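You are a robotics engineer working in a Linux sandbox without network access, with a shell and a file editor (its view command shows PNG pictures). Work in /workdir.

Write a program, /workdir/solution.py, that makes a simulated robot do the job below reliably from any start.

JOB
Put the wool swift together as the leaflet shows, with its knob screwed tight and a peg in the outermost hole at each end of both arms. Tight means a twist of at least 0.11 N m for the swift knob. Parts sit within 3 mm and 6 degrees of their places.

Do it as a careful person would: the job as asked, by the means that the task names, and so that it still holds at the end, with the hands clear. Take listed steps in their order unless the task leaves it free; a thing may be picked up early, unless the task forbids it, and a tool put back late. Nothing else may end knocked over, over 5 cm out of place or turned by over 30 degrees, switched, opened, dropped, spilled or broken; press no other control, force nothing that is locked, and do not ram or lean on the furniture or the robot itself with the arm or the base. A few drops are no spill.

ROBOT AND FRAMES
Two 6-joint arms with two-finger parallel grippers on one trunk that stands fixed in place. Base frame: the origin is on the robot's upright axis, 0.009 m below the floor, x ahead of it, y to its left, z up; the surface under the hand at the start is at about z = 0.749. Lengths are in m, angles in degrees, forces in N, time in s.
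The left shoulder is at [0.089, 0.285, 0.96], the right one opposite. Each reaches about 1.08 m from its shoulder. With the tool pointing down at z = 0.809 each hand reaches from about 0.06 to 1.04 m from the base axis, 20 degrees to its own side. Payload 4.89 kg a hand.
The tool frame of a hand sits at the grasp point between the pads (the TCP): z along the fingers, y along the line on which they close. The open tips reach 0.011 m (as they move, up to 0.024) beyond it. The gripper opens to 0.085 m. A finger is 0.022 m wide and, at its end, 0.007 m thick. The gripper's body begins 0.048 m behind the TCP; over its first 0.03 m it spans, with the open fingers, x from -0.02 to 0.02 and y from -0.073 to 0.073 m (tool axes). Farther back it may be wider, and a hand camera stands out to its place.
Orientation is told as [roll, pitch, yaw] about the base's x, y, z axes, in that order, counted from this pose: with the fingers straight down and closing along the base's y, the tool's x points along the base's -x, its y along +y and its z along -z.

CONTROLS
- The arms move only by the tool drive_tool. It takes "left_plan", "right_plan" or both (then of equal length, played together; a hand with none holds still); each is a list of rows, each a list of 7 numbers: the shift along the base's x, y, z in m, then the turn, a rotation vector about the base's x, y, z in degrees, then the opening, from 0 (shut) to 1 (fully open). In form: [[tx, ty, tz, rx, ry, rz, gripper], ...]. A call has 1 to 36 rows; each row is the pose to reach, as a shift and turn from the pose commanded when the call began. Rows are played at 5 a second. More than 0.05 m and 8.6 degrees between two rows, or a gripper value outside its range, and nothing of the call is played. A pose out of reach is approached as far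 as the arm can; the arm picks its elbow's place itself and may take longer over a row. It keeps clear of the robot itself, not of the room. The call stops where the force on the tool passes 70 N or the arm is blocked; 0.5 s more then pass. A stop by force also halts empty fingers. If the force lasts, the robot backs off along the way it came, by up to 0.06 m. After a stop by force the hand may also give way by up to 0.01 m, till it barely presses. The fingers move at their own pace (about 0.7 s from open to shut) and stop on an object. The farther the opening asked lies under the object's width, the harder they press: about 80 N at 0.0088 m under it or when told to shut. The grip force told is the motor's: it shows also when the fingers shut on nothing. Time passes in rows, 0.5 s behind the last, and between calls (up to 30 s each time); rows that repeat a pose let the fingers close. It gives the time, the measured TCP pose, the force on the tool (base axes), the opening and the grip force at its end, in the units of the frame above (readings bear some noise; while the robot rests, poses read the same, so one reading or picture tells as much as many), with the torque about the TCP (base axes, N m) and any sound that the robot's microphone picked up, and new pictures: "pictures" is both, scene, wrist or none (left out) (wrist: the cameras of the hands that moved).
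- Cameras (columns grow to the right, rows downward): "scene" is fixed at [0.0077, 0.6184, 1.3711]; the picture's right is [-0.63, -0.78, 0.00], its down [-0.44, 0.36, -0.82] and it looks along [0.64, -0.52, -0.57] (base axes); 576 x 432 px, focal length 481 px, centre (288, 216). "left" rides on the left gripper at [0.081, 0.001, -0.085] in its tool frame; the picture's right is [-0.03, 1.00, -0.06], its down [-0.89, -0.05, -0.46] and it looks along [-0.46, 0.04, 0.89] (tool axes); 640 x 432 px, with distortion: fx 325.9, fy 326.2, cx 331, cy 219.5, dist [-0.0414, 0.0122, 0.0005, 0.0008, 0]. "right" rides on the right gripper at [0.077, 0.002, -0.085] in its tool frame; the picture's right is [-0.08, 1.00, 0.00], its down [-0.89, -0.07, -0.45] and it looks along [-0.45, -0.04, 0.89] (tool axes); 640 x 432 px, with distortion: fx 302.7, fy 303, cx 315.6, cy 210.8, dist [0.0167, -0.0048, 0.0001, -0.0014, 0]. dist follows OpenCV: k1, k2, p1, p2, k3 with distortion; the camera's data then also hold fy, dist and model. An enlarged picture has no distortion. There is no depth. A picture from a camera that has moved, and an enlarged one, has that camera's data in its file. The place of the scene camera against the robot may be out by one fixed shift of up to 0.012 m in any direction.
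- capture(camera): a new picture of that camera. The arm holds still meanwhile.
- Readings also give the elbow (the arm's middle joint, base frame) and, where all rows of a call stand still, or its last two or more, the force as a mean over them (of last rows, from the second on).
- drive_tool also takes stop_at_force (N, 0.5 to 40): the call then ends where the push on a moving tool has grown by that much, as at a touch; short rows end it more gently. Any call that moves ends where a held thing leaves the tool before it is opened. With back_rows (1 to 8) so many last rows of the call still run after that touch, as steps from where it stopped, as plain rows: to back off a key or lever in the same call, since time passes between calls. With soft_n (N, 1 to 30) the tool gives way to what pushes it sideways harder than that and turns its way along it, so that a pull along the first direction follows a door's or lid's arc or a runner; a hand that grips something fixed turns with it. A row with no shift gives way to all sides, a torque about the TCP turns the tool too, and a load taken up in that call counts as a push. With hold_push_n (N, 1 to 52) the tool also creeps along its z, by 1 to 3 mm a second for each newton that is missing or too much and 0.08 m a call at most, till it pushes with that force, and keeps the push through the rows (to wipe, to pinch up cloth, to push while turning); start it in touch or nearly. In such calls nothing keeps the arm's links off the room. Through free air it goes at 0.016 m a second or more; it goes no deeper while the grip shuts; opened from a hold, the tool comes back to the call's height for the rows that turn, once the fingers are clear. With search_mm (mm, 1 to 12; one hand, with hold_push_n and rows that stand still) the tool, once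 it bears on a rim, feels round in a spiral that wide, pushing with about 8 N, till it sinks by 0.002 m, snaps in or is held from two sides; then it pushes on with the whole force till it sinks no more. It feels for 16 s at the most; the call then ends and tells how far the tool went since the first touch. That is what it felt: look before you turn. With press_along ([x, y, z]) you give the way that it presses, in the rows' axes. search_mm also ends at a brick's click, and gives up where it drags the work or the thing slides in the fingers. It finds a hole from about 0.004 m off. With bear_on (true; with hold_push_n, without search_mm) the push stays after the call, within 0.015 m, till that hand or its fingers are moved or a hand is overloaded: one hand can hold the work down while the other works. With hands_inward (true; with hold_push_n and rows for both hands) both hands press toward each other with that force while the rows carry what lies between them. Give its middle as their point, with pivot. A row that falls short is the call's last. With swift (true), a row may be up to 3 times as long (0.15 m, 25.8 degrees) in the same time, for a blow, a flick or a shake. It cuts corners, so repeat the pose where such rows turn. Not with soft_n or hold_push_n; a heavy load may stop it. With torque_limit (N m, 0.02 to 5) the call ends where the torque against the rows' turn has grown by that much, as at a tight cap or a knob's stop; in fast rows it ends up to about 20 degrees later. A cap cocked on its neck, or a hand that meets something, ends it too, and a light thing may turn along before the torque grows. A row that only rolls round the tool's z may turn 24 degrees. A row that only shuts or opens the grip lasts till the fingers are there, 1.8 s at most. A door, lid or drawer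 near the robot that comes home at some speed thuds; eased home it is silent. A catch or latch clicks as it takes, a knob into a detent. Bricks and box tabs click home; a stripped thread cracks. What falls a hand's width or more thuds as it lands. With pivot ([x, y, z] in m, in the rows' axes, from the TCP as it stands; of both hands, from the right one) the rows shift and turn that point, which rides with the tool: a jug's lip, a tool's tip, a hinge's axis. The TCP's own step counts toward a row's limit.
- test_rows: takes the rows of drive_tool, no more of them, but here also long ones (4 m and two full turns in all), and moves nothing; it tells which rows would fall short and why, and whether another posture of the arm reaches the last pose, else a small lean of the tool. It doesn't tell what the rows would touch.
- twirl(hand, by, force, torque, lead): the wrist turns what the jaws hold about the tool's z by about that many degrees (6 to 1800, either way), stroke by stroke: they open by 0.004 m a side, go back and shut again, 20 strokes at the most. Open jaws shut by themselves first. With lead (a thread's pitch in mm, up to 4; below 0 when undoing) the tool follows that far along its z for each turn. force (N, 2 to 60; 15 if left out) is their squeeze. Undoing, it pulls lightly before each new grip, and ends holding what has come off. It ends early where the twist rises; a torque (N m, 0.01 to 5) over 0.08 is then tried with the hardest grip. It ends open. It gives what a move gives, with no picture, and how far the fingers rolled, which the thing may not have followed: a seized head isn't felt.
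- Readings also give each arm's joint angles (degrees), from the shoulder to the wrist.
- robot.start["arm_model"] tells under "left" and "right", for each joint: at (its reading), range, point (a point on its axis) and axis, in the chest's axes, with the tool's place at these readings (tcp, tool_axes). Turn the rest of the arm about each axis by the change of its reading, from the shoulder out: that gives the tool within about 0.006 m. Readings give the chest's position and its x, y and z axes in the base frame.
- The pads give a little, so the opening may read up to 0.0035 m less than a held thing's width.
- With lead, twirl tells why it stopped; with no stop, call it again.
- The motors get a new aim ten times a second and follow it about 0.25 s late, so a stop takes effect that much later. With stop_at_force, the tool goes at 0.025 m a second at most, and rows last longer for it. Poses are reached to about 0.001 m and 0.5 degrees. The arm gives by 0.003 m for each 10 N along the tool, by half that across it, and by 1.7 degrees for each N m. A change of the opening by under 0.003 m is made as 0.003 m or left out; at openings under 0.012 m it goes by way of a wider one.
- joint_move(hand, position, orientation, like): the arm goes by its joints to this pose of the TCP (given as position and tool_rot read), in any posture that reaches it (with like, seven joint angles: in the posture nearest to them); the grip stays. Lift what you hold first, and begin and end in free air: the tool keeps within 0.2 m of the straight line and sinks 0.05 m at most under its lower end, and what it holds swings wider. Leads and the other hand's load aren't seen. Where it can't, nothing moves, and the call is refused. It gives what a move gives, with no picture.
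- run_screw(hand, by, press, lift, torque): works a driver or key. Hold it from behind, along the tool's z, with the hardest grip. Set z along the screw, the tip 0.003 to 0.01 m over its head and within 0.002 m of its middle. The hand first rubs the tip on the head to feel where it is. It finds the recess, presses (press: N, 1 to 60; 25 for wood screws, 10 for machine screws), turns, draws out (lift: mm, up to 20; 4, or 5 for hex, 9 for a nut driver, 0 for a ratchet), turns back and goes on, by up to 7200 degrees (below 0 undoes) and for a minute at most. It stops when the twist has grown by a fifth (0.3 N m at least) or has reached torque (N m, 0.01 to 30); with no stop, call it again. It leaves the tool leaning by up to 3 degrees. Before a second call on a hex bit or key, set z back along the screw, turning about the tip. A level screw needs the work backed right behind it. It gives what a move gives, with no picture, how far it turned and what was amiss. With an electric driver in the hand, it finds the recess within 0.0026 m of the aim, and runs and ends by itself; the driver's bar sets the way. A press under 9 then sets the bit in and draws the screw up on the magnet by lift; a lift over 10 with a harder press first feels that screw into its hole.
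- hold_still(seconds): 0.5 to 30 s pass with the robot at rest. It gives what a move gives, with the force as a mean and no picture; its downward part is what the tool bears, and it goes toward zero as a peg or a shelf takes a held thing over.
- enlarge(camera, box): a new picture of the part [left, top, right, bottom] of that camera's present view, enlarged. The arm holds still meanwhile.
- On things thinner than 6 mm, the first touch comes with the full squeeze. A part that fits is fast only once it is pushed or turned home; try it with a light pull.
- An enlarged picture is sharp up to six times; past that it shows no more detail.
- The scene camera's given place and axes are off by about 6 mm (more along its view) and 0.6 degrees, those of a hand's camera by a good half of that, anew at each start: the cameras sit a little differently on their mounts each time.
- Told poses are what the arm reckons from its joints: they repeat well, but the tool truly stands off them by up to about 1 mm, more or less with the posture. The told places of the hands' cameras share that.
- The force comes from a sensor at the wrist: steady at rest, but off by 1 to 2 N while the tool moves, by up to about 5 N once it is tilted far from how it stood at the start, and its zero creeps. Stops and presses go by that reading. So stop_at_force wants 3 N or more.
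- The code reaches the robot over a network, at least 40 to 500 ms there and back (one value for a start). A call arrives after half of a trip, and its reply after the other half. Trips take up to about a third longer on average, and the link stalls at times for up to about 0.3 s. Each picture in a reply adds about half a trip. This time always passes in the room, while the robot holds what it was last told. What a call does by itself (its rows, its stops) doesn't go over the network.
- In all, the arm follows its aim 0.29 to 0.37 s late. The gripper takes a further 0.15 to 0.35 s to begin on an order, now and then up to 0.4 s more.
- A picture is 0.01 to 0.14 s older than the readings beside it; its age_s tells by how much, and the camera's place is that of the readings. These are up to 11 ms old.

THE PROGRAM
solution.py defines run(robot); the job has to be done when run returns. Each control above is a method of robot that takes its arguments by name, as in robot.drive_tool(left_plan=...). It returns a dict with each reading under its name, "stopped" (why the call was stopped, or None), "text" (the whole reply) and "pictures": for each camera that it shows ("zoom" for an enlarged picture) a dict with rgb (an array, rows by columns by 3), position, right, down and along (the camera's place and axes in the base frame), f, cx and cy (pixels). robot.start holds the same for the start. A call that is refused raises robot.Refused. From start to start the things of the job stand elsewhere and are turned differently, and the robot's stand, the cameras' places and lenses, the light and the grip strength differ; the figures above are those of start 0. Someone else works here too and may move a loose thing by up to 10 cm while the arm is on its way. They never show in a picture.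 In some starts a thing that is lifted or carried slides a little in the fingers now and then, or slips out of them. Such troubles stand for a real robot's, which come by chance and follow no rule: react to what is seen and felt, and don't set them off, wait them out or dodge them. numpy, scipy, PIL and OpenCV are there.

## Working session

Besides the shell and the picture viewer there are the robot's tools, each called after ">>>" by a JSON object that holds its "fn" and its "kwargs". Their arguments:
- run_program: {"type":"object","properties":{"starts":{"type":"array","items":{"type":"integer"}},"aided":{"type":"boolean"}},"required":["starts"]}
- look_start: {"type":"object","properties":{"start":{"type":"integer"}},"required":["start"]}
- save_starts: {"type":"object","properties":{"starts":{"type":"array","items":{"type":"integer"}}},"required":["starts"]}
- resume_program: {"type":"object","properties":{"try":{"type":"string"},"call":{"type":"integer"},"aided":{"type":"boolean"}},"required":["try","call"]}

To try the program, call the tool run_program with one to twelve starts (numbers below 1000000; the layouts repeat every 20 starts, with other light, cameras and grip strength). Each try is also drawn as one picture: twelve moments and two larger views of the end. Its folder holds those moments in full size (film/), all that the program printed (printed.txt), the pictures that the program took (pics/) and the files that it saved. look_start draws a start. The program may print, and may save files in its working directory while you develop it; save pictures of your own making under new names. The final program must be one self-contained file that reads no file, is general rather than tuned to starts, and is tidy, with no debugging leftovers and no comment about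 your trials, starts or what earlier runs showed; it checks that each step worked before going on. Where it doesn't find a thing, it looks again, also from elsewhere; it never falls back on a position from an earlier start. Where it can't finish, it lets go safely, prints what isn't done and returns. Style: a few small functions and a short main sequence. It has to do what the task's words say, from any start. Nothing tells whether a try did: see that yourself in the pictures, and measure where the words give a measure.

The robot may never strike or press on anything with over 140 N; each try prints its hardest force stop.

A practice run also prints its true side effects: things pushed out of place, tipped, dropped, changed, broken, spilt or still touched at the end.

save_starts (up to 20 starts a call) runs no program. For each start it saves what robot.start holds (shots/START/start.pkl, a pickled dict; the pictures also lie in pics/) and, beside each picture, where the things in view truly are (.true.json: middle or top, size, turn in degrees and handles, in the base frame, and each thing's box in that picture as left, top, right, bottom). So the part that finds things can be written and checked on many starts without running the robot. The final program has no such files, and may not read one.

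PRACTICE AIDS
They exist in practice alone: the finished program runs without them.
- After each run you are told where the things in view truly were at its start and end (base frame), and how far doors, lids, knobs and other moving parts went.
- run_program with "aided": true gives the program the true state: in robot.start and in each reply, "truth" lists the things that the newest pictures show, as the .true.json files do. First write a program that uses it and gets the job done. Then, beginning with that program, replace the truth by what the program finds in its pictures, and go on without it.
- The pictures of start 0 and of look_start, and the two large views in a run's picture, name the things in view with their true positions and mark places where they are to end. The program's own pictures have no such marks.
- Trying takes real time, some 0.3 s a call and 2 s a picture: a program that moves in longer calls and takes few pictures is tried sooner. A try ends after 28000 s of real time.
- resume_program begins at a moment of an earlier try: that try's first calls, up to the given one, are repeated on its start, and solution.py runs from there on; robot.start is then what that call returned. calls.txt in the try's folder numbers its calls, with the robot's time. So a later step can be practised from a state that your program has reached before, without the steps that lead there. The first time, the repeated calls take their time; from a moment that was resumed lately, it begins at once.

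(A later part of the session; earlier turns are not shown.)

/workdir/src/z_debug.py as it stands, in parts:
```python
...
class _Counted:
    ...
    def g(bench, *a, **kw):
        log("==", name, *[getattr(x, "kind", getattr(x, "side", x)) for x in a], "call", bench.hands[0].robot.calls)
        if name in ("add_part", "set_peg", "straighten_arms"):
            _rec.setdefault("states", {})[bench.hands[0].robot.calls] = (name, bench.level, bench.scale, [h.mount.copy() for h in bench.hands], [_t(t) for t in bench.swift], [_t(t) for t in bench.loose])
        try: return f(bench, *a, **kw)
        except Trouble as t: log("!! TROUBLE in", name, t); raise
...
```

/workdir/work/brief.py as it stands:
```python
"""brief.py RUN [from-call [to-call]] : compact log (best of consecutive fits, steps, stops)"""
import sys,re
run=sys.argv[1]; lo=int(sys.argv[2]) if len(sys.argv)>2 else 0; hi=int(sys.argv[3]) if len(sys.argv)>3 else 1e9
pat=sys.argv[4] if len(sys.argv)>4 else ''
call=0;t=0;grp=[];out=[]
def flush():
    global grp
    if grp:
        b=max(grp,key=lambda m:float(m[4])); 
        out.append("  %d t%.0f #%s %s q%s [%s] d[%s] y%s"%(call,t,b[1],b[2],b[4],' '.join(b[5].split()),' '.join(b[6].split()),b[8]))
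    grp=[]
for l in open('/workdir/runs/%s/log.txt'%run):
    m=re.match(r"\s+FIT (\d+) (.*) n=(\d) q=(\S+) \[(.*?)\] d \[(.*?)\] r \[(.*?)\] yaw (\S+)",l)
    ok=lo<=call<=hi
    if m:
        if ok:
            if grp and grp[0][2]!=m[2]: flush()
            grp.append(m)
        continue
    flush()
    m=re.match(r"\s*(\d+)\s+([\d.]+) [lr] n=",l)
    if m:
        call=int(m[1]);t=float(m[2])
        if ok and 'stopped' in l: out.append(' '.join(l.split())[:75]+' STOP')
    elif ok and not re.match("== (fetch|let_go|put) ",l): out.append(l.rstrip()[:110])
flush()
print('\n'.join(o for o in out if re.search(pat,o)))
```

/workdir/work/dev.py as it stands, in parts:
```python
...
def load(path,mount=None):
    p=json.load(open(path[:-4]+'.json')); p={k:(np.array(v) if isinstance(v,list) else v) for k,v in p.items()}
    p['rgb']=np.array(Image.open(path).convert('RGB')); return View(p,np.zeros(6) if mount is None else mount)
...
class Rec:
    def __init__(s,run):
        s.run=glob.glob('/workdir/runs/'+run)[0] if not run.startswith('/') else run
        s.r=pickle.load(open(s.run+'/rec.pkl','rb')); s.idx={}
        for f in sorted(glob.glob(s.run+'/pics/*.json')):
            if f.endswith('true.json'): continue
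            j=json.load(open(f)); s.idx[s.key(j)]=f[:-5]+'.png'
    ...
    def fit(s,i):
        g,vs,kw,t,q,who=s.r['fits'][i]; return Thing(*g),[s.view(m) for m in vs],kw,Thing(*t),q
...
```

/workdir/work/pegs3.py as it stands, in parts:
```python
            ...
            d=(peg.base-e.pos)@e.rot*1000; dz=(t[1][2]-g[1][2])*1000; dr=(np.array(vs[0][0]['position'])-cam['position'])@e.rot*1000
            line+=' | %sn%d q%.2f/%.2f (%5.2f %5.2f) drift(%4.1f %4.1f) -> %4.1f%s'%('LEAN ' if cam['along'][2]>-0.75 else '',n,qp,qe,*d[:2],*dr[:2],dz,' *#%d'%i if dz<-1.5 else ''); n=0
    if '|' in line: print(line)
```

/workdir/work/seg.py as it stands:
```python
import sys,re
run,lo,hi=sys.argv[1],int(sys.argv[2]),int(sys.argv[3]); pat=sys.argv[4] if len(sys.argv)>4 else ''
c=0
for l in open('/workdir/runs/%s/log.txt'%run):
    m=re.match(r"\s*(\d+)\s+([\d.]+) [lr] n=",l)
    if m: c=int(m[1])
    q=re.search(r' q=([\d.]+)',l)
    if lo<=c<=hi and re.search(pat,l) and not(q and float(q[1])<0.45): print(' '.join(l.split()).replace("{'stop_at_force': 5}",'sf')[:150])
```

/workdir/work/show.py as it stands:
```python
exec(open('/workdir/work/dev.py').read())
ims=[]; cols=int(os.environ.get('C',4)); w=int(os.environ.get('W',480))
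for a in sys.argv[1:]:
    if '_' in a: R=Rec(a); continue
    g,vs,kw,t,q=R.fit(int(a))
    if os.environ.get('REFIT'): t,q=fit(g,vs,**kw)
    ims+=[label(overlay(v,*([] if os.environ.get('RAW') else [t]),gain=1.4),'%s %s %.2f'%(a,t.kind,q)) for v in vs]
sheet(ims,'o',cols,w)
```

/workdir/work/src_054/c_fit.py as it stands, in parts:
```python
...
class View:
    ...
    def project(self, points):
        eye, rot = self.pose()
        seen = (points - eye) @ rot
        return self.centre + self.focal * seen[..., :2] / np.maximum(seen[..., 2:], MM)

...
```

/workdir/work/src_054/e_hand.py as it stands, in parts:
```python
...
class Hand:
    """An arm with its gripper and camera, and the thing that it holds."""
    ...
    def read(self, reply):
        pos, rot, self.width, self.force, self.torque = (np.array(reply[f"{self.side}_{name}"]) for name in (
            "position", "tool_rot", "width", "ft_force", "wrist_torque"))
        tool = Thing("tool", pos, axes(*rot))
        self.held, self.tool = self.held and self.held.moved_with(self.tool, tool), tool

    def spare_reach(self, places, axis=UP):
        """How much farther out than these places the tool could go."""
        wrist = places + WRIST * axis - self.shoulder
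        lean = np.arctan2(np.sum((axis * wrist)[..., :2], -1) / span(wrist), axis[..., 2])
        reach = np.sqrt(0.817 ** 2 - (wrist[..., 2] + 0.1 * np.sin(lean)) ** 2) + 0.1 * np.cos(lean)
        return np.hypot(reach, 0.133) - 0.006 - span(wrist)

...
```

View /workdir/work/o.png

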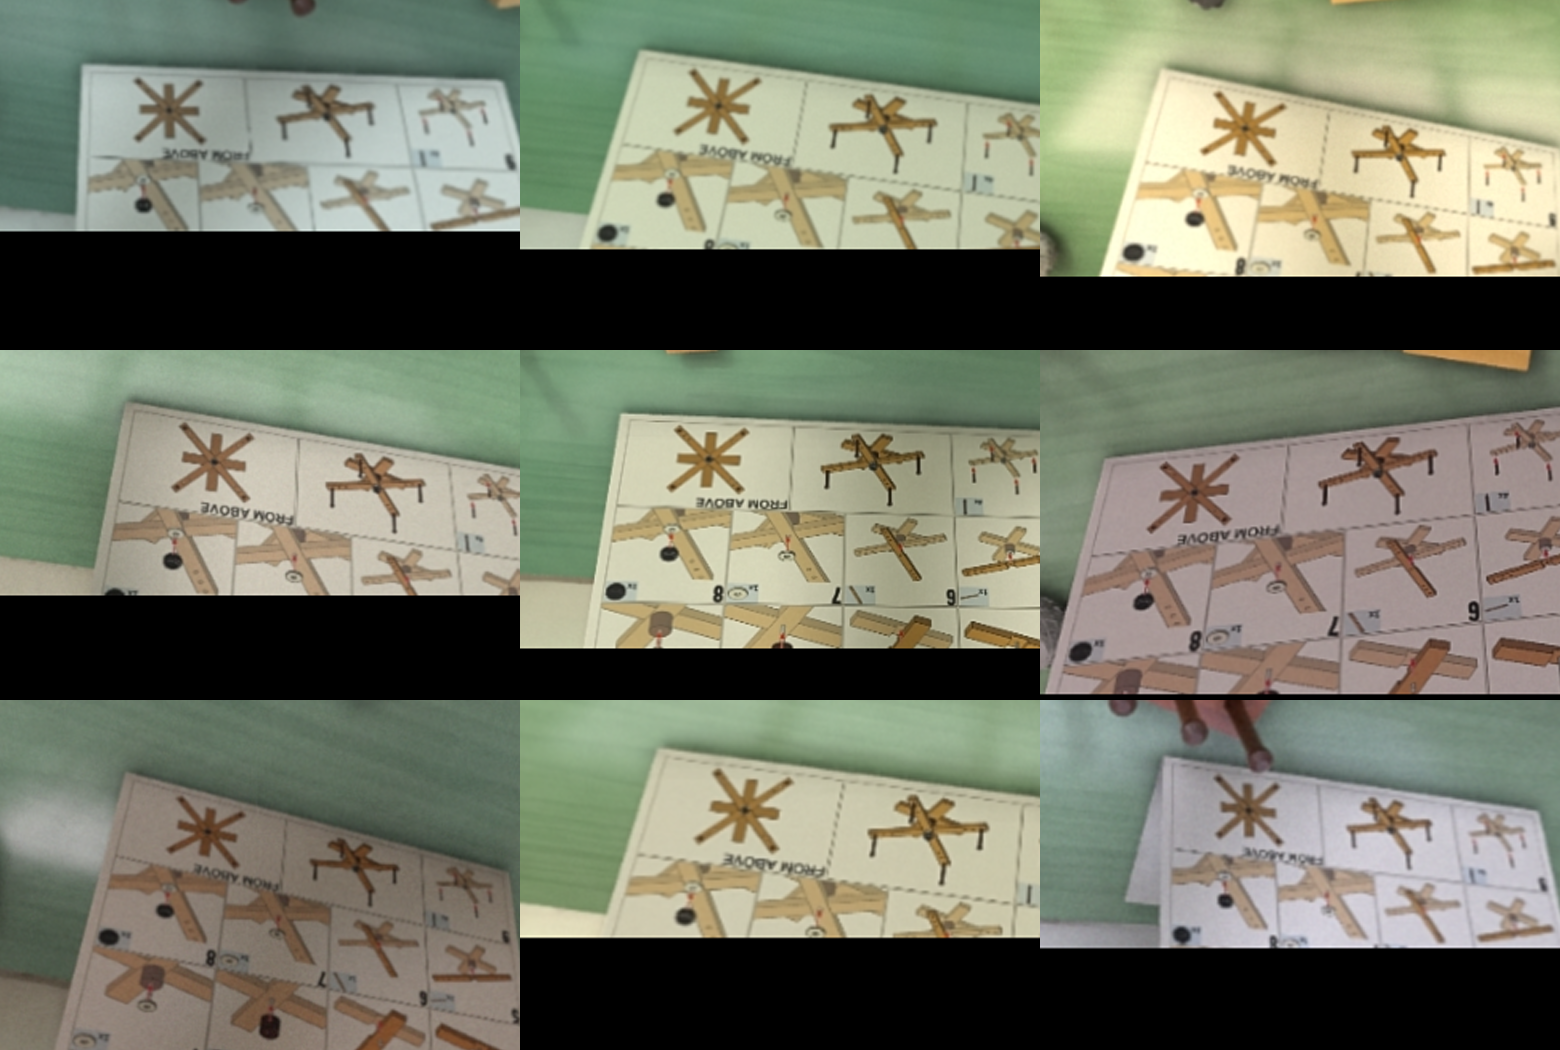

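>>> {"fn": "run_program", "kwargs": {"starts": [133,134,135,136,137,138,139,140,141,142,143,144]}}

```text
start 133: the program ran to its end; ended at 1408 s after 647 calls; force stops 0; side effects: none; picture: runs/056_start133/film.png
truly, at the start (base frame, m): 
truly, at the end (base frame, m): swift spindle foot middle [0.627, -0.007, 0.777], turned 144.0 degrees; swift cross foot middle [0.627, -0.007, 0.742], turned -125.0 degrees; swift spacer middle [0.628, -0.007, 0.768], turned 72.0 degrees; swift arm middle [0.627, -0.006, 0.797], turned -170.0 degrees; swift arm middle [0.628, -0.006, 0.797], turned 100.0 degrees; swift washer middle [0.627, -0.007, 0.807], turned -103.0 degrees; swift washer middle [0.628, -0.007, 0.787], turned -13.0 degrees; swift peg middle [0.811, 0.026, 0.844], turned -65.0 degrees; swift peg middle [0.659, -0.189, 0.843], turned 171.0 degrees; swift peg middle [0.597, 0.177, 0.843], turned 25.0 degrees; swift peg middle [0.444, -0.038, 0.844], turned -56.0 degrees; swift knob middle [0.627, -0.007, 0.822], turned 154.0 degrees; washer rest middle [0.8, 0.529, 0.742], turned -84.0 degrees; swift peg block middle [0.805, -0.121, 0.743], turned -91.0 degrees
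calls 647 real 1681 s cpu 65

start 134: the program ran to its end; ended at 1215 s after 595 calls; force stops 0; side effects: none; picture: runs/056_start134/film.png
truly, at the start (base frame, m): 
truly, at the end (base frame, m): swift spindle foot middle [0.634, 0.0, 0.775], turned -81.0 degrees; swift cross foot middle [0.634, 0.0, 0.741], turned 9.0 degrees; swift spacer middle [0.634, 0.001, 0.766], turned -74.0 degrees; swift arm middle [0.635, 0.0, 0.795], turned -36.0 degrees; swift arm middle [0.635, 0.0, 0.794], turned -126.0 degrees; swift washer middle [0.634, 0.0, 0.804], turned 83.0 degrees; swift washer middle [0.634, 0.0, 0.785], turned -147.0 degrees; swift peg middle [0.78, -0.107, 0.84], turned -142.0 degrees; swift peg middle [0.529, -0.146, 0.839], turned -172.0 degrees; swift peg middle [0.741, 0.146, 0.839], turned -156.0 degrees; swift peg middle [0.489, 0.106, 0.84], turned 9.0 degrees; swift knob middle [0.634, 0.0, 0.819], turned 81.0 degrees; washer rest middle [0.696, 0.393, 0.741], turned -51.0 degrees; swift peg block middle [0.753, -0.239, 0.742], turned -80.0 degrees; wool swift leaflet middle [0.937, 0.09, 0.874], turned -82.0 degrees
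calls 595 real 1481 s cpu 65

start 135: the program ran to its end; ended at 1321 s after 653 calls; force stops 0; side effects: none; picture: runs/056_start135/film.png
truly, at the start (base frame, m): 
truly, at the end (base frame, m): swift spindle foot middle [0.65, -0.047, 0.795], turned 36.0 degrees; swift cross foot middle [0.65, -0.047, 0.757], turned -53.0 degrees; swift spacer middle [0.65, -0.046, 0.785], turned 47.0 degrees; swift arm middle [0.65, -0.047, 0.816], turned -98.0 degrees; swift arm middle [0.651, -0.046, 0.816], turned 172.0 degrees; swift washer middle [0.651, -0.046, 0.827], turned 26.0 degrees; swift washer middle [0.65, -0.047, 0.805], turned 113.0 degrees; swift peg middle [0.678, 0.149, 0.865], turned 149.0 degrees; swift peg middle [0.846, -0.074, 0.865], turned -54.0 degrees; swift peg middle [0.623, -0.242, 0.865], turned 34.0 degrees; swift knob middle [0.65, -0.047, 0.842], turned 116.0 degrees; wool swift leaflet middle [0.905, -0.369, 0.875], turned -104.0 degrees; swift peg block middle [0.525, -0.548, 0.759], turned -126.0 degrees; washer rest middle [0.82, 0.07, 0.758], turned -91.0 degrees
calls 653 real 1488 s cpu 72

start 136: the program ran to its end; ended at 1224 s after 663 calls; force stops 0; side effects: none; picture: runs/056_start136/film.png
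truly, at the start (base frame, m): 
truly, at the end (base frame, m): swift spindle foot middle [0.641, -0.071, 0.794], turned 58.0 degrees; swift cross foot middle [0.641, -0.071, 0.758], turned -31.0 degrees; swift spacer middle [0.641, -0.071, 0.785], turned 146.0 degrees; swift arm middle [0.641, -0.071, 0.815], turned 103.0 degrees; swift arm middle [0.641, -0.071, 0.815], turned -167.0 degrees; swift washer middle [0.641, -0.071, 0.826], turned 85.0 degrees; swift washer middle [0.641, -0.071, 0.805], turned -57.0 degrees; swift peg middle [0.685, -0.258, 0.863], turned 137.0 degrees; swift peg middle [0.828, -0.028, 0.863], turned -27.0 degrees; swift peg middle [0.455, -0.115, 0.863], turned -39.0 degrees; swift peg middle [0.597, 0.115, 0.863], turned 129.0 degrees; swift knob middle [0.641, -0.071, 0.841], turned 137.0 degrees; swift peg block middle [0.727, -0.467, 0.76], turned -97.0 degrees; washer rest middle [0.76, 0.15, 0.759], turned -123.0 degrees
calls 663 real 1441 s cpu 70

start 137: the program ran to its end; ended at 2202 s after 915 calls; force stops 0; side effects: none; picture: runs/056_start137/film.png
truly, at the start (base frame, m): 
truly, at the end (base frame, m): 
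Trouble: the cross foot slipped out of the fingers.
Trouble: the spindle was not seen where it should be.
Trouble: the spindle was not seen where it should be.
Trouble: the cross foot slipped out of the fingers.
Trouble: the spindle was not seen where it should be.
Trouble: the spindle was not seen where it should be.
Trouble: the spindle was not seen where it should be.
Trouble: the spindle was not seen where it should be.
Trouble: the spindle was not seen where it should be.
Trouble: the spindle was not seen where it should be.
Trouble: the spindle was not seen where it should be.
Trouble: the spindle was not seen where it should be.
Not done:
- fit the cross foot
- fit the spacer
- fit the washer
- fit the lower arm
- fit the upper arm
- fit the washer
- fit the knob
- tighten the knob
- set all four pegs
calls 915 real 1736 s cpu 183

start 138: the program ran to its end; ended at 1353 s after 654 calls; force stops 0; side effects: none; picture: runs/056_start138/film.png
truly, at the start (base frame, m): 
truly, at the end (base frame, m): swift spindle foot middle [0.611, -0.063, 0.796], turned -35.0 degrees; swift cross foot middle [0.611, -0.063, 0.758], turned -125.0 degrees; swift spacer middle [0.611, -0.063, 0.787], turned -50.0 degrees; swift arm middle [0.611, -0.063, 0.819], turned -170.0 degrees; swift arm middle [0.612, -0.063, 0.818], turned 100.0 degrees; swift washer middle [0.611, -0.063, 0.83], turned -111.0 degrees; swift washer middle [0.611, -0.063, 0.807], turned -139.0 degrees; swift peg middle [0.647, -0.264, 0.869], turned -158.0 degrees; swift peg middle [0.576, 0.137, 0.869], turned 177.0 degrees; swift peg middle [0.411, -0.099, 0.869], turned 90.0 degrees; swift knob middle [0.611, -0.063, 0.846], turned 14.0 degrees; washer rest middle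 [0.831, 0.402, 0.758], turned -111.0 degrees; swift peg block middle [0.793, -0.291, 0.759], turned -83.0 degrees
calls 654 real 1623 s cpu 69

start 139: the program ran to its end; ended at 1147 s after 631 calls; force stops 0; side effects: none; picture: runs/056_start139/film.png
truly, at the start (base frame, m): 
truly, at the end (base frame, m): swift spindle foot middle [0.588, -0.191, 0.785], turned 40.0 degrees; swift cross foot middle [0.588, -0.191, 0.751], turned 130.0 degrees; swift spacer middle [0.589, -0.191, 0.777], turned 77.0 degrees; swift arm middle [0.589, -0.191, 0.805], turned -95.0 degrees; swift arm middle [0.589, -0.19, 0.805], turned 176.0 degrees; swift washer middle [0.589, -0.191, 0.815], turned -149.0 degrees; swift washer middle [0.588, -0.191, 0.795], turned -169.0 degrees; swift peg middle [0.604, -0.01, 0.851], turned 102.0 degrees; swift peg middle [0.77, -0.205, 0.85], turned -66.0 degrees; swift peg middle [0.409, -0.176, 0.85], turned -14.0 degrees; swift peg middle [0.574, -0.371, 0.851], turned -17.0 degrees; swift knob middle [0.588, -0.191, 0.829], turned 23.0 degrees; washer rest middle [0.755, 0.248, 0.751], turned -65.0 degrees; swift peg block middle [0.754, -0.47, 0.752], turned -59.0 degrees
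calls 631 real 1473 s cpu 67

start 140: the program ran to its end; ended at 1396 s after 674 calls; force stops 0; side effects: none; picture: runs/056_start140/film.png
truly, at the start (base frame, m): swift spindle foot middle [0.688, 0.1, 0.794], turned -26.0 degrees; swift cross foot middle [0.519, -0.234, 0.759], turned -66.0 degrees; swift spacer middle [0.565, 0.293, 0.765], turned -63.0 degrees; swift arm middle [0.518, 0.228, 0.757], turned -87.0 degrees; swift arm middle [0.431, 0.226, 0.757], turned -77.0 degrees; swift washer middle [0.67, 0.458, 0.767], turned 47.0 degrees; swift washer middle [0.713, 0.418, 0.767], turned -151.0 degrees; swift peg middle [0.72, -0.071, 0.81], turned 72.0 degrees; swift peg middle [0.742, -0.115, 0.81], turned 171.0 degrees; swift peg middle [0.764, -0.159, 0.81], turned 30.0 degrees; swift peg middle [0.785, -0.203, 0.81], turned -33.0 degrees; swift knob middle [0.448, -0.024, 0.76], turned -113.0 degrees; washer rest middle [0.691, 0.438, 0.759], turned -43.0 degrees; swift peg block middle [0.753, -0.137, 0.76], turned -64.0 degrees
truly, at the end (base frame, m): swift spindle foot middle [0.588, -0.208, 0.794], turned -69.0 degrees; swift cross foot middle [0.588, -0.208, 0.759], turned 22.0 degrees; swift spacer middle [0.589, -0.208, 0.785], turned -120.0 degrees; swift arm middle [0.589, -0.208, 0.814], turned 156.0 degrees; swift arm middle [0.589, -0.207, 0.814], turned -114.0 degrees; swift washer middle [0.589, -0.207, 0.824], turned 8.0 degrees; swift peg middle [0.664, -0.037, 0.861], turned 84.0 degrees; swift peg middle [0.76, -0.282, 0.861], turned -93.0 degrees; swift peg middle [0.514, -0.378, 0.861], turned 44.0 degrees; swift peg middle [0.418, -0.133, 0.861], turned 67.0 degrees; swift knob middle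 [0.588, -0.208, 0.839], turned 85.0 degrees; washer rest middle [0.691, 0.438, 0.759], turned -43.0 degrees; swift peg block middle [0.753, -0.137, 0.76], turned -64.0 degrees
Trouble: the peg lies too close to the swift.
calls 674 real 1683 s cpu 93

start 141: the program ran to its end; ended at 1397 s after 636 calls; force stops 0; side effects: none; picture: runs/056_start141/film.png
truly, at the start (base frame, m): 
truly, at the end (base frame, m): swift spindle foot middle [0.603, -0.233, 0.795], turned 133.0 degrees; swift cross foot middle [0.603, -0.233, 0.756], turned -136.0 degrees; swift spacer middle [0.603, -0.233, 0.785], turned -8.0 degrees; swift arm middle [0.603, -0.233, 0.817], turned 179.0 degrees; swift arm middle [0.603, -0.233, 0.817], turned 89.0 degrees; swift washer middle [0.603, -0.233, 0.828], turned 59.0 degrees; swift washer middle [0.603, -0.233, 0.806], turned -144.0 degrees; swift peg middle [0.4, -0.231, 0.868], turned -104.0 degrees; swift peg middle [0.606, -0.03, 0.868], turned -22.0 degrees; swift peg middle [0.601, -0.437, 0.868], turned -111.0 degrees; swift peg middle [0.807, -0.236, 0.868], turned 16.0 degrees; swift knob middle [0.603, -0.233, 0.844], turned -78.0 degrees; washer rest middle [0.713, 0.467, 0.757], turned -109.0 degrees; swift peg block middle [0.798, -0.085, 0.758], turned -78.0 degrees
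calls 636 real 1589 s cpu 67

start 142: the program ran to its end; ended at 1276 s after 607 calls; force stops 0; side effects: none; picture: runs/056_start142/film.png
truly, at the start (base frame, m): 
truly, at the end (base frame, m): swift spindle foot middle [0.682, -0.144, 0.797], turned 122.0 degrees; swift cross foot middle [0.682, -0.144, 0.758], turned 33.0 degrees; swift spacer middle [0.683, -0.144, 0.787], turned 66.0 degrees; swift arm middle [0.683, -0.144, 0.82], turned -12.0 degrees; swift arm middle [0.683, -0.144, 0.819], turned 78.0 degrees; swift washer middle [0.683, -0.144, 0.831], turned 36.0 degrees; swift washer middle [0.683, -0.144, 0.808], turned -109.0 degrees; swift peg middle [0.884, -0.186, 0.871], turned 34.0 degrees; swift peg middle [0.64, -0.345, 0.871], turned 17.0 degrees; swift peg middle [0.726, 0.057, 0.871], turned -71.0 degrees; swift peg middle [0.482, -0.102, 0.871], turned 142.0 degrees; swift knob middle [0.682, -0.144, 0.847], turned 41.0 degrees; washer rest middle [0.874, 0.321, 0.759], turned -109.0 degrees; swift peg block middle [0.823, -0.358, 0.76], turned -121.0 degrees
calls 607 real 1577 s cpu 64

start 143: the program ran to its end; ended at 1192 s after 664 calls; force stops 0; side effects: none; picture: runs/056_start143/film.png
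truly, at the start (base frame, m): 
truly, at the end (base frame, m): swift spindle foot middle [0.62, -0.199, 0.79], turned 77.0 degrees; swift cross foot middle [0.62, -0.199, 0.754], turned 168.0 degrees; swift spacer middle [0.621, -0.199, 0.781], turned 142.0 degrees; swift arm middle [0.62, -0.199, 0.811], turned 123.0 degrees; swift arm middle [0.62, -0.199, 0.811], turned -147.0 degrees; swift washer middle [0.62, -0.199, 0.821], turned 69.0 degrees; swift washer middle [0.621, -0.199, 0.8], turned -159.0 degrees; swift peg middle [0.461, -0.302, 0.858], turned -102.0 degrees; swift peg middle [0.78, -0.096, 0.858], turned 111.0 degrees; swift peg middle [0.516, -0.04, 0.858], turned -167.0 degrees; swift peg middle [0.724, -0.359, 0.858], turned -39.0 degrees; swift knob middle [0.62, -0.199, 0.836], turned 58.0 degrees; washer rest middle [0.716, 0.362, 0.754], turned -101.0 degrees
Trouble: the cross foot was not seen where it should be.
calls 664 real 1513 s cpu 78

start 144: the program ran to its end; ended at 1416 s after 644 calls; force stops 0; side effects: none; picture: runs/056_start144/film.png
truly, at the start (base frame, m): 
truly, at the end (base frame, m): swift spindle foot middle [0.548, 0.001, 0.782], turned -40.0 degrees; swift cross foot middle [0.547, 0.001, 0.745], turned 50.0 degrees; swift spacer middle [0.547, 0.001, 0.772], turned -64.0 degrees; swift arm middle [0.548, 0.002, 0.803], turned -175.0 degrees; swift arm middle [0.547, 0.002, 0.803], turned 95.0 degrees; swift washer middle [0.547, 0.001, 0.813], turned 67.0 degrees; swift washer middle [0.547, 0.001, 0.792], turned -115.0 degrees; swift peg middle [0.529, 0.195, 0.851], turned -99.0 degrees; swift peg middle [0.355, -0.017, 0.851], turned 20.0 degrees; swift peg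 middle [0.741, 0.02, 0.851], turned 110.0 degrees; swift peg middle [0.566, -0.192, 0.851], turned 142.0 degrees; swift knob middle [0.548, 0.001, 0.829], turned -45.0 degrees; swift peg block middle [0.67, -0.213, 0.746], turned -128.0 degrees; washer rest middle [0.797, 0.354, 0.745], turned -77.0 degrees
calls 644 real 1655 s cpu 69
```

```bash
cd /workdir && python work/brief.py 056_start137 60 330 | cut -c1-120 | head -120; cat work/summ.py
```

```text
  61 t133 #16 arm end q1.00 [0.5286 0.2096 0.7566] d[-0.5 0.3 0.] y-74.4
CAL right [ 0.6245  3.0726 -0.1689 -0.0657  0.0937 -0.0123] [0.5284 0.2091 0.7567] 1.0463747258856442
  MAP lower arm [0.4718 0.401  0.7564] yaw 106
  MAP upper arm [0.5582 0.4307 0.7564] yaw 102
  MAP spindle foot [0.668  0.269  0.7605] yaw 91
  MAP cross foot [ 0.5822 -0.04    0.7605] yaw 114
  MAP peg block [ 0.8072 -0.0702  0.7637] yaw 111
  MAP washer [0.707  0.558  0.7448] yaw 4
  MAP washer [0.697  0.622  0.7448] yaw 4
  MAP spacer [0.722  0.078  0.7752] yaw -4
  MAP knob [ 0.6689 -0.02    0.7626] yaw 3
== set_up_foot call 64
== locate lower arm call 64
  67 t159 #18 lower arm q0.50 [0.4742 0.4017 0.7566] d[0.1 -2.5 0.2] y105.5
  67 t159 #19 upper arm q0.93 [0.4743 0.4014 0.7565] d[-0.3 -2.5 0.2] y105.5
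  71 t166 #20 lower arm q0.78 [0.5611 0.4313 0.7562] d[0. -2.9 -0.2] y101.5
  71 t166 #21 upper arm q0.54 [0.5615 0.4294 0.7562] d[-1.9 -2.9 -0.2] y101.5
== locate spindle foot call 72
  75 t173 #22 spindle foot q0.81 [0.671 0.2694 0.7603] d[0.3 -3.1 -0.2] y90.5
  75 t173 #23 cross foot q0.51 [0.671 0.2699 0.7604] d[0.8 -3.1 -0.2] y90.5
  79 t184 #24 spindle foot q0.49 [0.5828 -0.0399 0.7599] d[-0.1 -0.6 -0.7] y114.1
  79 t184 #25 cross foot q0.95 [0.5825 -0.0391 0.76] d[0.7 -0.6 -0.6] y114.1
  82 t194 #26 cross foot q0.96 [0.5825 -0.0394 0.76] d[0.3 -0.1 0.] y-66.0
== set_down left cross foot call 85
  88 t213 #28 cross foot q0.89 [0.7597 0.2649 0.7912] d[-0.8 -0. -1.8] y-85.5
94 224.5 l n=8 [0.7632 0.2178 0.7674] [0.1, 2.5, -86.1] w46.5 F [ 0.2 -0.6  STOP
  99 t243 #31 spindle foot q0.81 [0.6707 0.2693 0.7603] d[-0. 0.3 0.] y90.5
  105 t264 #35 spindle foot q0.81 [0.6559 -0.1919 0.794] d[0.1 -0. 20.7] y-49.8
112 277.4 l n=8 [ 0.6848 -0.2257 0.7672] [0.4, 0.0, -49.3] w46.5 F [-0.4 1. STOP
== inspect spindle foot left call 113
  117 t287 #36 spindle foot q0.86 [0.6569 -0.1923 0.7596] d[0.9 0.5 -0.7] y-49.6
== add_part call 118
== locate cross foot cross foot call 118
  122 t297 #37 spindle foot q0.50 [0.7601 0.2631 0.7603] d[0.9 0. 0.3] y-86.0
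  122 t297 #38 cross foot q0.91 [0.7601 0.264 0.7603] d[-0. 0.1 0.3] y-86.0
  126 t313 #39 cross foot q0.93 [0.7598 0.264 0.7603] d[-0. -0.3 0.] y-86.0
130 320.9 l n=9 [0.7633 0.2189 0.8963] [-0.1, -0.1, -85.7] w17.2 F [ 0.1 0. STOP
!! TROUBLE in add_part the cross foot slipped out of the fingers
== survey 0.04 call 132
  MAP lower arm [0.5582 0.4307 0.7564] yaw 101
  MAP upper arm [0.4718 0.401  0.7564] yaw 106
  MAP spindle foot [0.7522 0.257  0.7605] yaw 82
  MAP cross foot [ 0.6567 -0.1927  0.7605] yaw 130
  MAP peg block [ 0.8059 -0.0674  0.7637] yaw 110
  MAP washer [0.707  0.558  0.7448] yaw -4
  MAP washer [0.697  0.622  0.7448] yaw 4
  MAP spacer [0.724  0.078  0.7752] yaw -1
  MAP knob [ 0.6711 -0.02    0.7626] yaw 2
== set_up_foot call 160
== locate lower arm call 160
  163 t394 #40 lower arm q0.73 [0.5612 0.4314 0.7562] d[0.1 -3.1 -0.2] y101.5
  163 t394 #41 upper arm q0.54 [0.5617 0.4293 0.7562] d[-2. -3.1 -0.2] y101.5
== locate spindle foot call 164
  168 t404 #42 spindle foot q0.51 [0.7538 0.2574 0.7598] d[0.7 -1.5 -0.8] y81.2
  168 t404 #43 cross foot q0.92 [0.7537 0.2572 0.7598] d[0.5 -1.5 -0.7] y81.2
  173 t416 #44 spindle foot q0.83 [0.6578 -0.1922 0.7609] d[-0.3 -1.2 0.4] y130.4
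  173 t416 #45 cross foot q0.51 [0.6575 -0.1919 0.7608] d[0.1 -1.2 0.3] y130.4
== add_part call 174
== locate cross foot cross foot call 174
  179 t432 #46 spindle foot q0.52 [0.7538 0.2573 0.7598] d[0.1 -0.1 -0.] y81.2
  179 t432 #47 cross foot q0.92 [0.7538 0.2572 0.7599] d[-0.1 -0.1 0.] y81.2
  182 t442 #48 cross foot q0.80 [0.7537 0.2574 0.7599] d[0.2 0.1 0.] y81.4
  189 t458 #49 spindle q0.00 [0.6564 -0.192 0.8362] d[1. 0.9 0.] y130.4
!! TROUBLE in add_part the spindle was not seen where it should be
== set_down left cross foot call 190
  192 t470 #51 cross foot q0.96 [0.7542 0.256 0.7878] d[-1. 0. -5.3] y81.1
199 482.9 l n=8 [0.7615 0.3043 0.768 ] [0.1, 6.4, 81.2] w46.5 F [-0.7 0.6 0 STOP
== survey -0.04 call 202
  MAP lower arm [0.5582 0.4307 0.7564] yaw 102
  MAP upper arm [0.4737 0.4015 0.7564] yaw 106
  MAP spindle foot [0.7522 0.257  0.7605] yaw 81
  MAP cross foot [ 0.654  -0.1898  0.7605] yaw 130
  MAP peg block [ 0.8073 -0.0701  0.7637] yaw 111
  MAP washer [0.707  0.558  0.7448] yaw -4
  MAP washer [0.697  0.622  0.7448] yaw -4
  MAP spacer [0.724  0.08   0.7752] yaw -1
  MAP knob [ 0.6711 -0.02    0.7626] yaw 2
== set_up_foot call 230
== locate lower arm call 230
  233 t558 #54 lower arm q0.77 [0.5611 0.4314 0.7558] d[0.2 -3. -0.5] y101.5
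  233 t558 #55 upper arm q0.55 [0.5616 0.4293 0.7558] d[-2. -3. -0.5] y101.5
== locate spindle foot call 234
  238 t568 #56 spindle foot q0.54 [0.7546 0.2581 0.76] d[1.5 -2.2 -0.5] y81.1
  238 t568 #57 cross foot q0.87 [0.7545 0.2577 0.7601] d[1. -2.2 -0.4] y81.1
  243 t580 #58 spindle foot q0.87 [0.6577 -0.192 0.7608] d[-4.1 -1.4 0.3] y130.5
  243 t580 #59 cross foot q0.51 [0.6572 -0.1914 0.7608] d[-3.3 -1.4 0.2] y130.5
== add_part call 244
== locate cross foot cross foot call 244
  249 t596 #60 spindle foot q0.52 [0.7545 0.2581 0.76] d[0.4 0.1 -0.1] y81.1
  249 t596 #61 cross foot q0.86 [0.7545 0.2576 0.76] d[-0.1 0. -0.1] y81.1
  252 t606 #62 cross foot q0.92 [0.7544 0.2579 0.76] d[0.2 0.2 0.] y81.2
  259 t622 #63 spindle q0.00 [0.6563 -0.1919 0.836] d[1. 1. -0.1] y130.5
!! TROUBLE in add_part the spindle was not seen where it should be
== set_down left cross foot call 260
  262 t634 #64 cross foot q0.97 [0.7546 0.2576 0.7937] d[-0.3 0. 0.6] y80.9
269 646.7 l n=8 [0.7611 0.3024 0.7666] [0.2, 0.0, 81.1] w46.5 F [-0.2 0.1 - STOP
== survey 0.02 call 272
  MAP lower arm [0.5582 0.4307 0.7564] yaw 102
  MAP upper arm [0.4718 0.401  0.7564] yaw 106
  MAP spindle foot [0.7522 0.257  0.7605] yaw 81
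  MAP cross foot [ 0.6552 -0.1941  0.7605] yaw 130
  MAP peg block [ 0.8058 -0.0664  0.7637] yaw 110
  MAP washer [0.707  0.558  0.7448] yaw -4
  MAP washer [0.697  0.622  0.7448] yaw 4
  MAP spacer [0.724  0.078  0.7752] yaw 4
  MAP knob [ 0.6692 -0.02    0.7626] yaw -4
== set_up_foot call 300
== locate lower arm call 300
  303 t721 #68 lower arm q0.77 [0.561 0.4315 0.7558] d[0.2 -2.9 -0.5] y101.5
  303 t721 #69 upper arm q0.55 [0.5615 0.4295 0.7558] d[-1.8 -2.9 -0.5] y101.5
== locate spindle foot call 304
  308 t732 #70 spindle foot q0.54 [0.7546 0.2586 0.7606] d[1.9 -2.1 0.1] y80.9
  308 t732 #71 cross foot q0.91 [0.7544 0.2579 0.7606] d[1.3 -2.1 0.1] y80.9
  313 t743 #72 spindle foot q0.82 [0.6575 -0.1919 0.7616] d[0.1 -3.2 1.] y130.5
  313 t743 #73 cross foot q0.50 [0.6574 -0.1917 0.7615] d[0.4 -3.2 1.] y130.4
== add_part call 314
== locate cross foot cross foot call 314
  319 t760 #74 spindle foot q0.50 [0.7547 0.2584 0.7601] d[0.5 -0.2 -0.5] y81.0
  319 t760 #75 cross foot q0.94 [0.7547 0.258 0.7601] d[0.1 -0.2 -0.5] y81.0
  322 t769 #76 cross foot q0.96 [0.7544 0.2583 0.7601] d[0.3 0.3 0.] y81.1
import json,pickle
import numpy as np
from PIL import Image
for s in range(20):
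    st=pickle.load(open(f'shots/{s}/start.pkl','rb'))
    print('---',s, st['left_position'],st['right_position'],st['pictures']['scene']['position'],st['pictures']['scene']['f'])
for k in range(0,20,6):
    ims=[pickle.load(open(f'shots/{s}/start.pkl','rb'))['pictures']['scene']['rgb'] for s in range(k,min(k+6,20))]
    while len(ims)<6: ims.append(ims[0]*0)
    Image.fromarray(np.vstack([np.hstack(ims[:3]),np.hstack(ims[3:])])).save(f'work/sc{k}.png')
```

View /workdir/runs/056_start137/film.png

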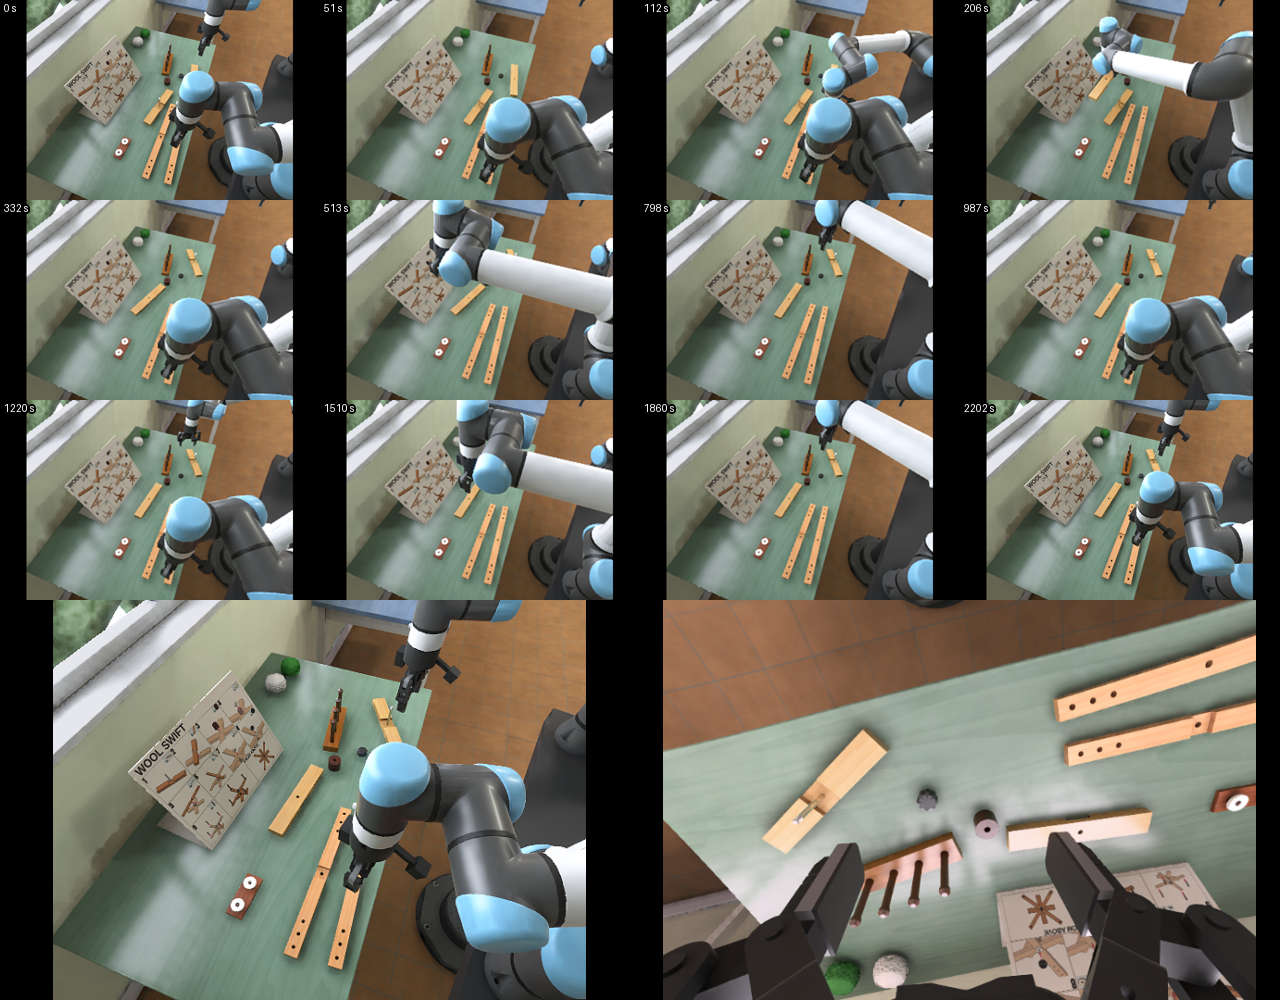

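```bash
cd /workdir && python work/seg.py 056_start137 183 191 | cut -c1-170; C=4 W=400 python work/show.py 056_start137 49 63; python - <<'EOF'
exec(open('/workdir/work/dev.py').read())
R=Rec('056_start137'); g,vs,kw,t,q=R.fit(49)
for v in vs: print(v.eye, v.project(g.pos), v.focal, v.centre, v.rgb.shape)
EOF
```

```text
184 445.3 l n=7 [0.7609 0.3016 0.7669] [0.0, -0.1, 81.2] w62.0 F [-0.2 0.3 0.1] Tz 0.01 sf
185 447.9 l n=4 [0.7609 0.3017 0.766 ] [0.2, 0.0, 81.2] w46.5 F [-1. 0.8 0.7] Tz 0.01
186 450.8 l n=9 [0.7606 0.3018 0.9463] [0.2, -0.1, 81.2] w46.5 F [-0.5 0.1 -2.2] Tz -0.02
187 454.9 l n=15 [ 0.6931 -0.2042 0.9447] [-0.1, 0.1, 40.7] w46.5 F [ 0.2 0.7 -1.4] Tz -0.01
189 457.6 l n=4 [ 0.6361 -0.1328 0.9455] [-0.1, 0.1, 40.3] w46.5 F [ 0.2 -0.2 -1.1] Tz 0.02
!! TROUBLE in add_part the spindle was not seen where it should be
== let_go call 190
== set_down left cross foot call 190
== put left cross foot 0.7419549363268914 call 190
191 462.4 l n=13 [0.7616 0.3017 0.9452] [0.6, 0.2, 81.2] w46.5 F [-0.7 0.1 -1.3] Tz 0.0
[ 0.639  -0.254   1.0219] [322.2507 221.4278] [1910.6 1910.6] [128.7 469.4] (435, 640, 3)
[ 0.5816 -0.1826  1.023 ] [335.0627 222.8546] [1895.1 1895.1] [1051.7  409.7] (435, 640, 3)
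```

View /workdir/work/o.png

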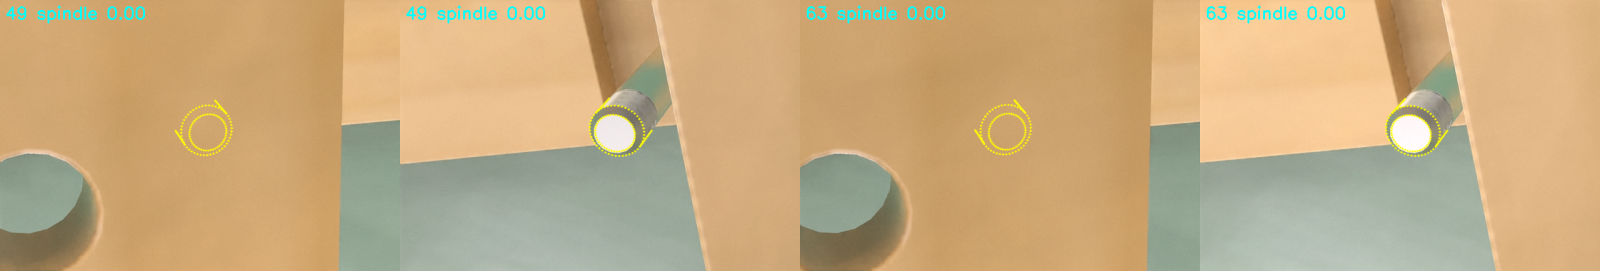

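```bash
cd /workdir && python - <<'EOF'
exec(open('/workdir/work/dev.py').read())
st=pickle.load(open('shots/17/start.pkl','rb'))
class R_: start=st
h=Hand(R_,'left'); print(h.shoulder, h.spare_reach(np.array([0.6931,-0.2042,0.9447])), h.spare_reach(np.array([0.657,-0.192,0.91])))
# support of spindle fits and the slope at which the spindle is seen past the held part
import re
for run in sorted(glob.glob('runs/056_*')+glob.glob('runs/050_*')):
    r=pickle.load(open(run+'/rec.pkl','rb'))
    qs=[(q,np.linalg.norm(np.subtract(vs[0][0]['position'],vs[1][0]['position']))/(vs[0][0]['position'][2]-g[1][2])) for g,vs,kw,t,q,who in r['fits'] if g[0]=='spindle']
    print(run[5:],' '.join('%.2f/%.2f'%x for x in qs[:9]))
EOF
```

```text
[0.06   0.4202 0.96  ] -0.0003512591501384499 0.042855677667156034
050_start101 0.85/0.60 0.98/0.60 0.72/0.60 0.84/0.61 0.87/0.57 0.87/0.61 0.92/0.63
050_start118 0.76/0.63 0.98/0.62 0.92/0.63 0.92/0.62 0.92/0.62 0.97/0.62 0.77/0.62
050_start123 0.79/0.62 0.99/0.61 0.99/0.62 0.82/0.62 0.86/0.62 0.89/0.62 0.93/0.62
050_start124 0.94/0.60 0.87/0.62 0.99/0.62 0.86/0.61 0.85/0.61 0.94/0.63 0.95/0.62
050_start125 0.92/0.61 0.92/0.61 0.89/0.60 0.93/0.61 0.92/0.61
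050_start126 0.92/0.60 0.89/0.60 0.98/0.61 0.90/0.61 0.94/0.60 0.92/0.61 0.95/0.60
050_start127 0.82/0.61 0.97/0.62 0.97/0.61 0.91/0.61 0.90/0.61 0.90/0.60 0.87/0.60
050_start128 0.87/0.62 0.89/0.63 1.00/0.63 0.93/0.63 0.87/0.63 0.94/0.63 0.91/0.63
050_start129 0.88/0.61 0.97/0.61 0.92/0.62 0.91/0.61 0.89/0.63 0.89/0.62 0.91/0.61
050_start130 0.89/0.61 0.98/0.62 0.94/0.62 0.91/0.62 0.92/0.61 0.92/0.62 0.91/0.61
050_start131 0.88/0.61 0.96/0.61 0.90/0.61 0.92/0.62 0.82/0.60 0.92/0.60 0.72/0.60
050_start132 0.92/0.61 0.97/0.60 0.97/0.61 0.85/0.61 0.87/0.59 0.95/0.63 0.93/0.61
056_start133 0.86/0.60 0.94/0.63 0.97/0.62 0.98/0.61 0.90/0.63 0.96/0.62 0.92/0.62
056_start134 0.85/0.60 0.98/0.61 0.92/0.63 0.92/1.18 0.91/1.17 0.89/0.62 0.92/0.63
056_start135 0.69/0.61 0.91/0.61 0.98/0.60 0.86/0.64 0.91/0.64 0.97/0.59 0.92/0.60
056_start136 0.95/0.61 0.92/0.61 0.91/0.62 0.92/0.62 0.89/0.61 1.00/0.60 0.90/0.62
056_start137 0.00/0.49 0.00/0.48 0.00/0.48 0.00/0.47 0.00/0.49 0.00/0.49 0.00/0.49 0.00/0.48 0.00/0.49
056_start138 0.57/0.61 0.98/0.61 0.98/0.62 0.92/0.62 0.92/0.63 0.86/0.62 0.90/0.62
056_start139 0.87/0.62 0.96/0.62 0.86/0.62 0.92/0.62 0.87/0.62 0.81/0.61 0.95/0.63
056_start140 0.85/0.60 0.98/0.62 0.89/0.62 0.84/0.61 0.92/0.62 0.86/0.61 0.92/0.61
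056_start141 0.88/0.60 0.88/0.61 0.97/0.61 0.93/0.61 0.81/0.57 0.93/0.61 0.91/0.61
056_start142 0.39/0.62 0.97/0.62 0.87/0.61 0.86/0.60 0.95/0.54 0.87/0.60 0.96/0.63
056_start143 0.97/0.60 0.97/0.59 0.95/0.63 0.92/0.63 0.95/0.60 0.94/0.64 0.88/0.62
056_start144 0.92/0.60 0.95/0.63 0.94/0.62 0.92/0.61 0.93/0.62 0.92/0.63 0.93/0.62
```

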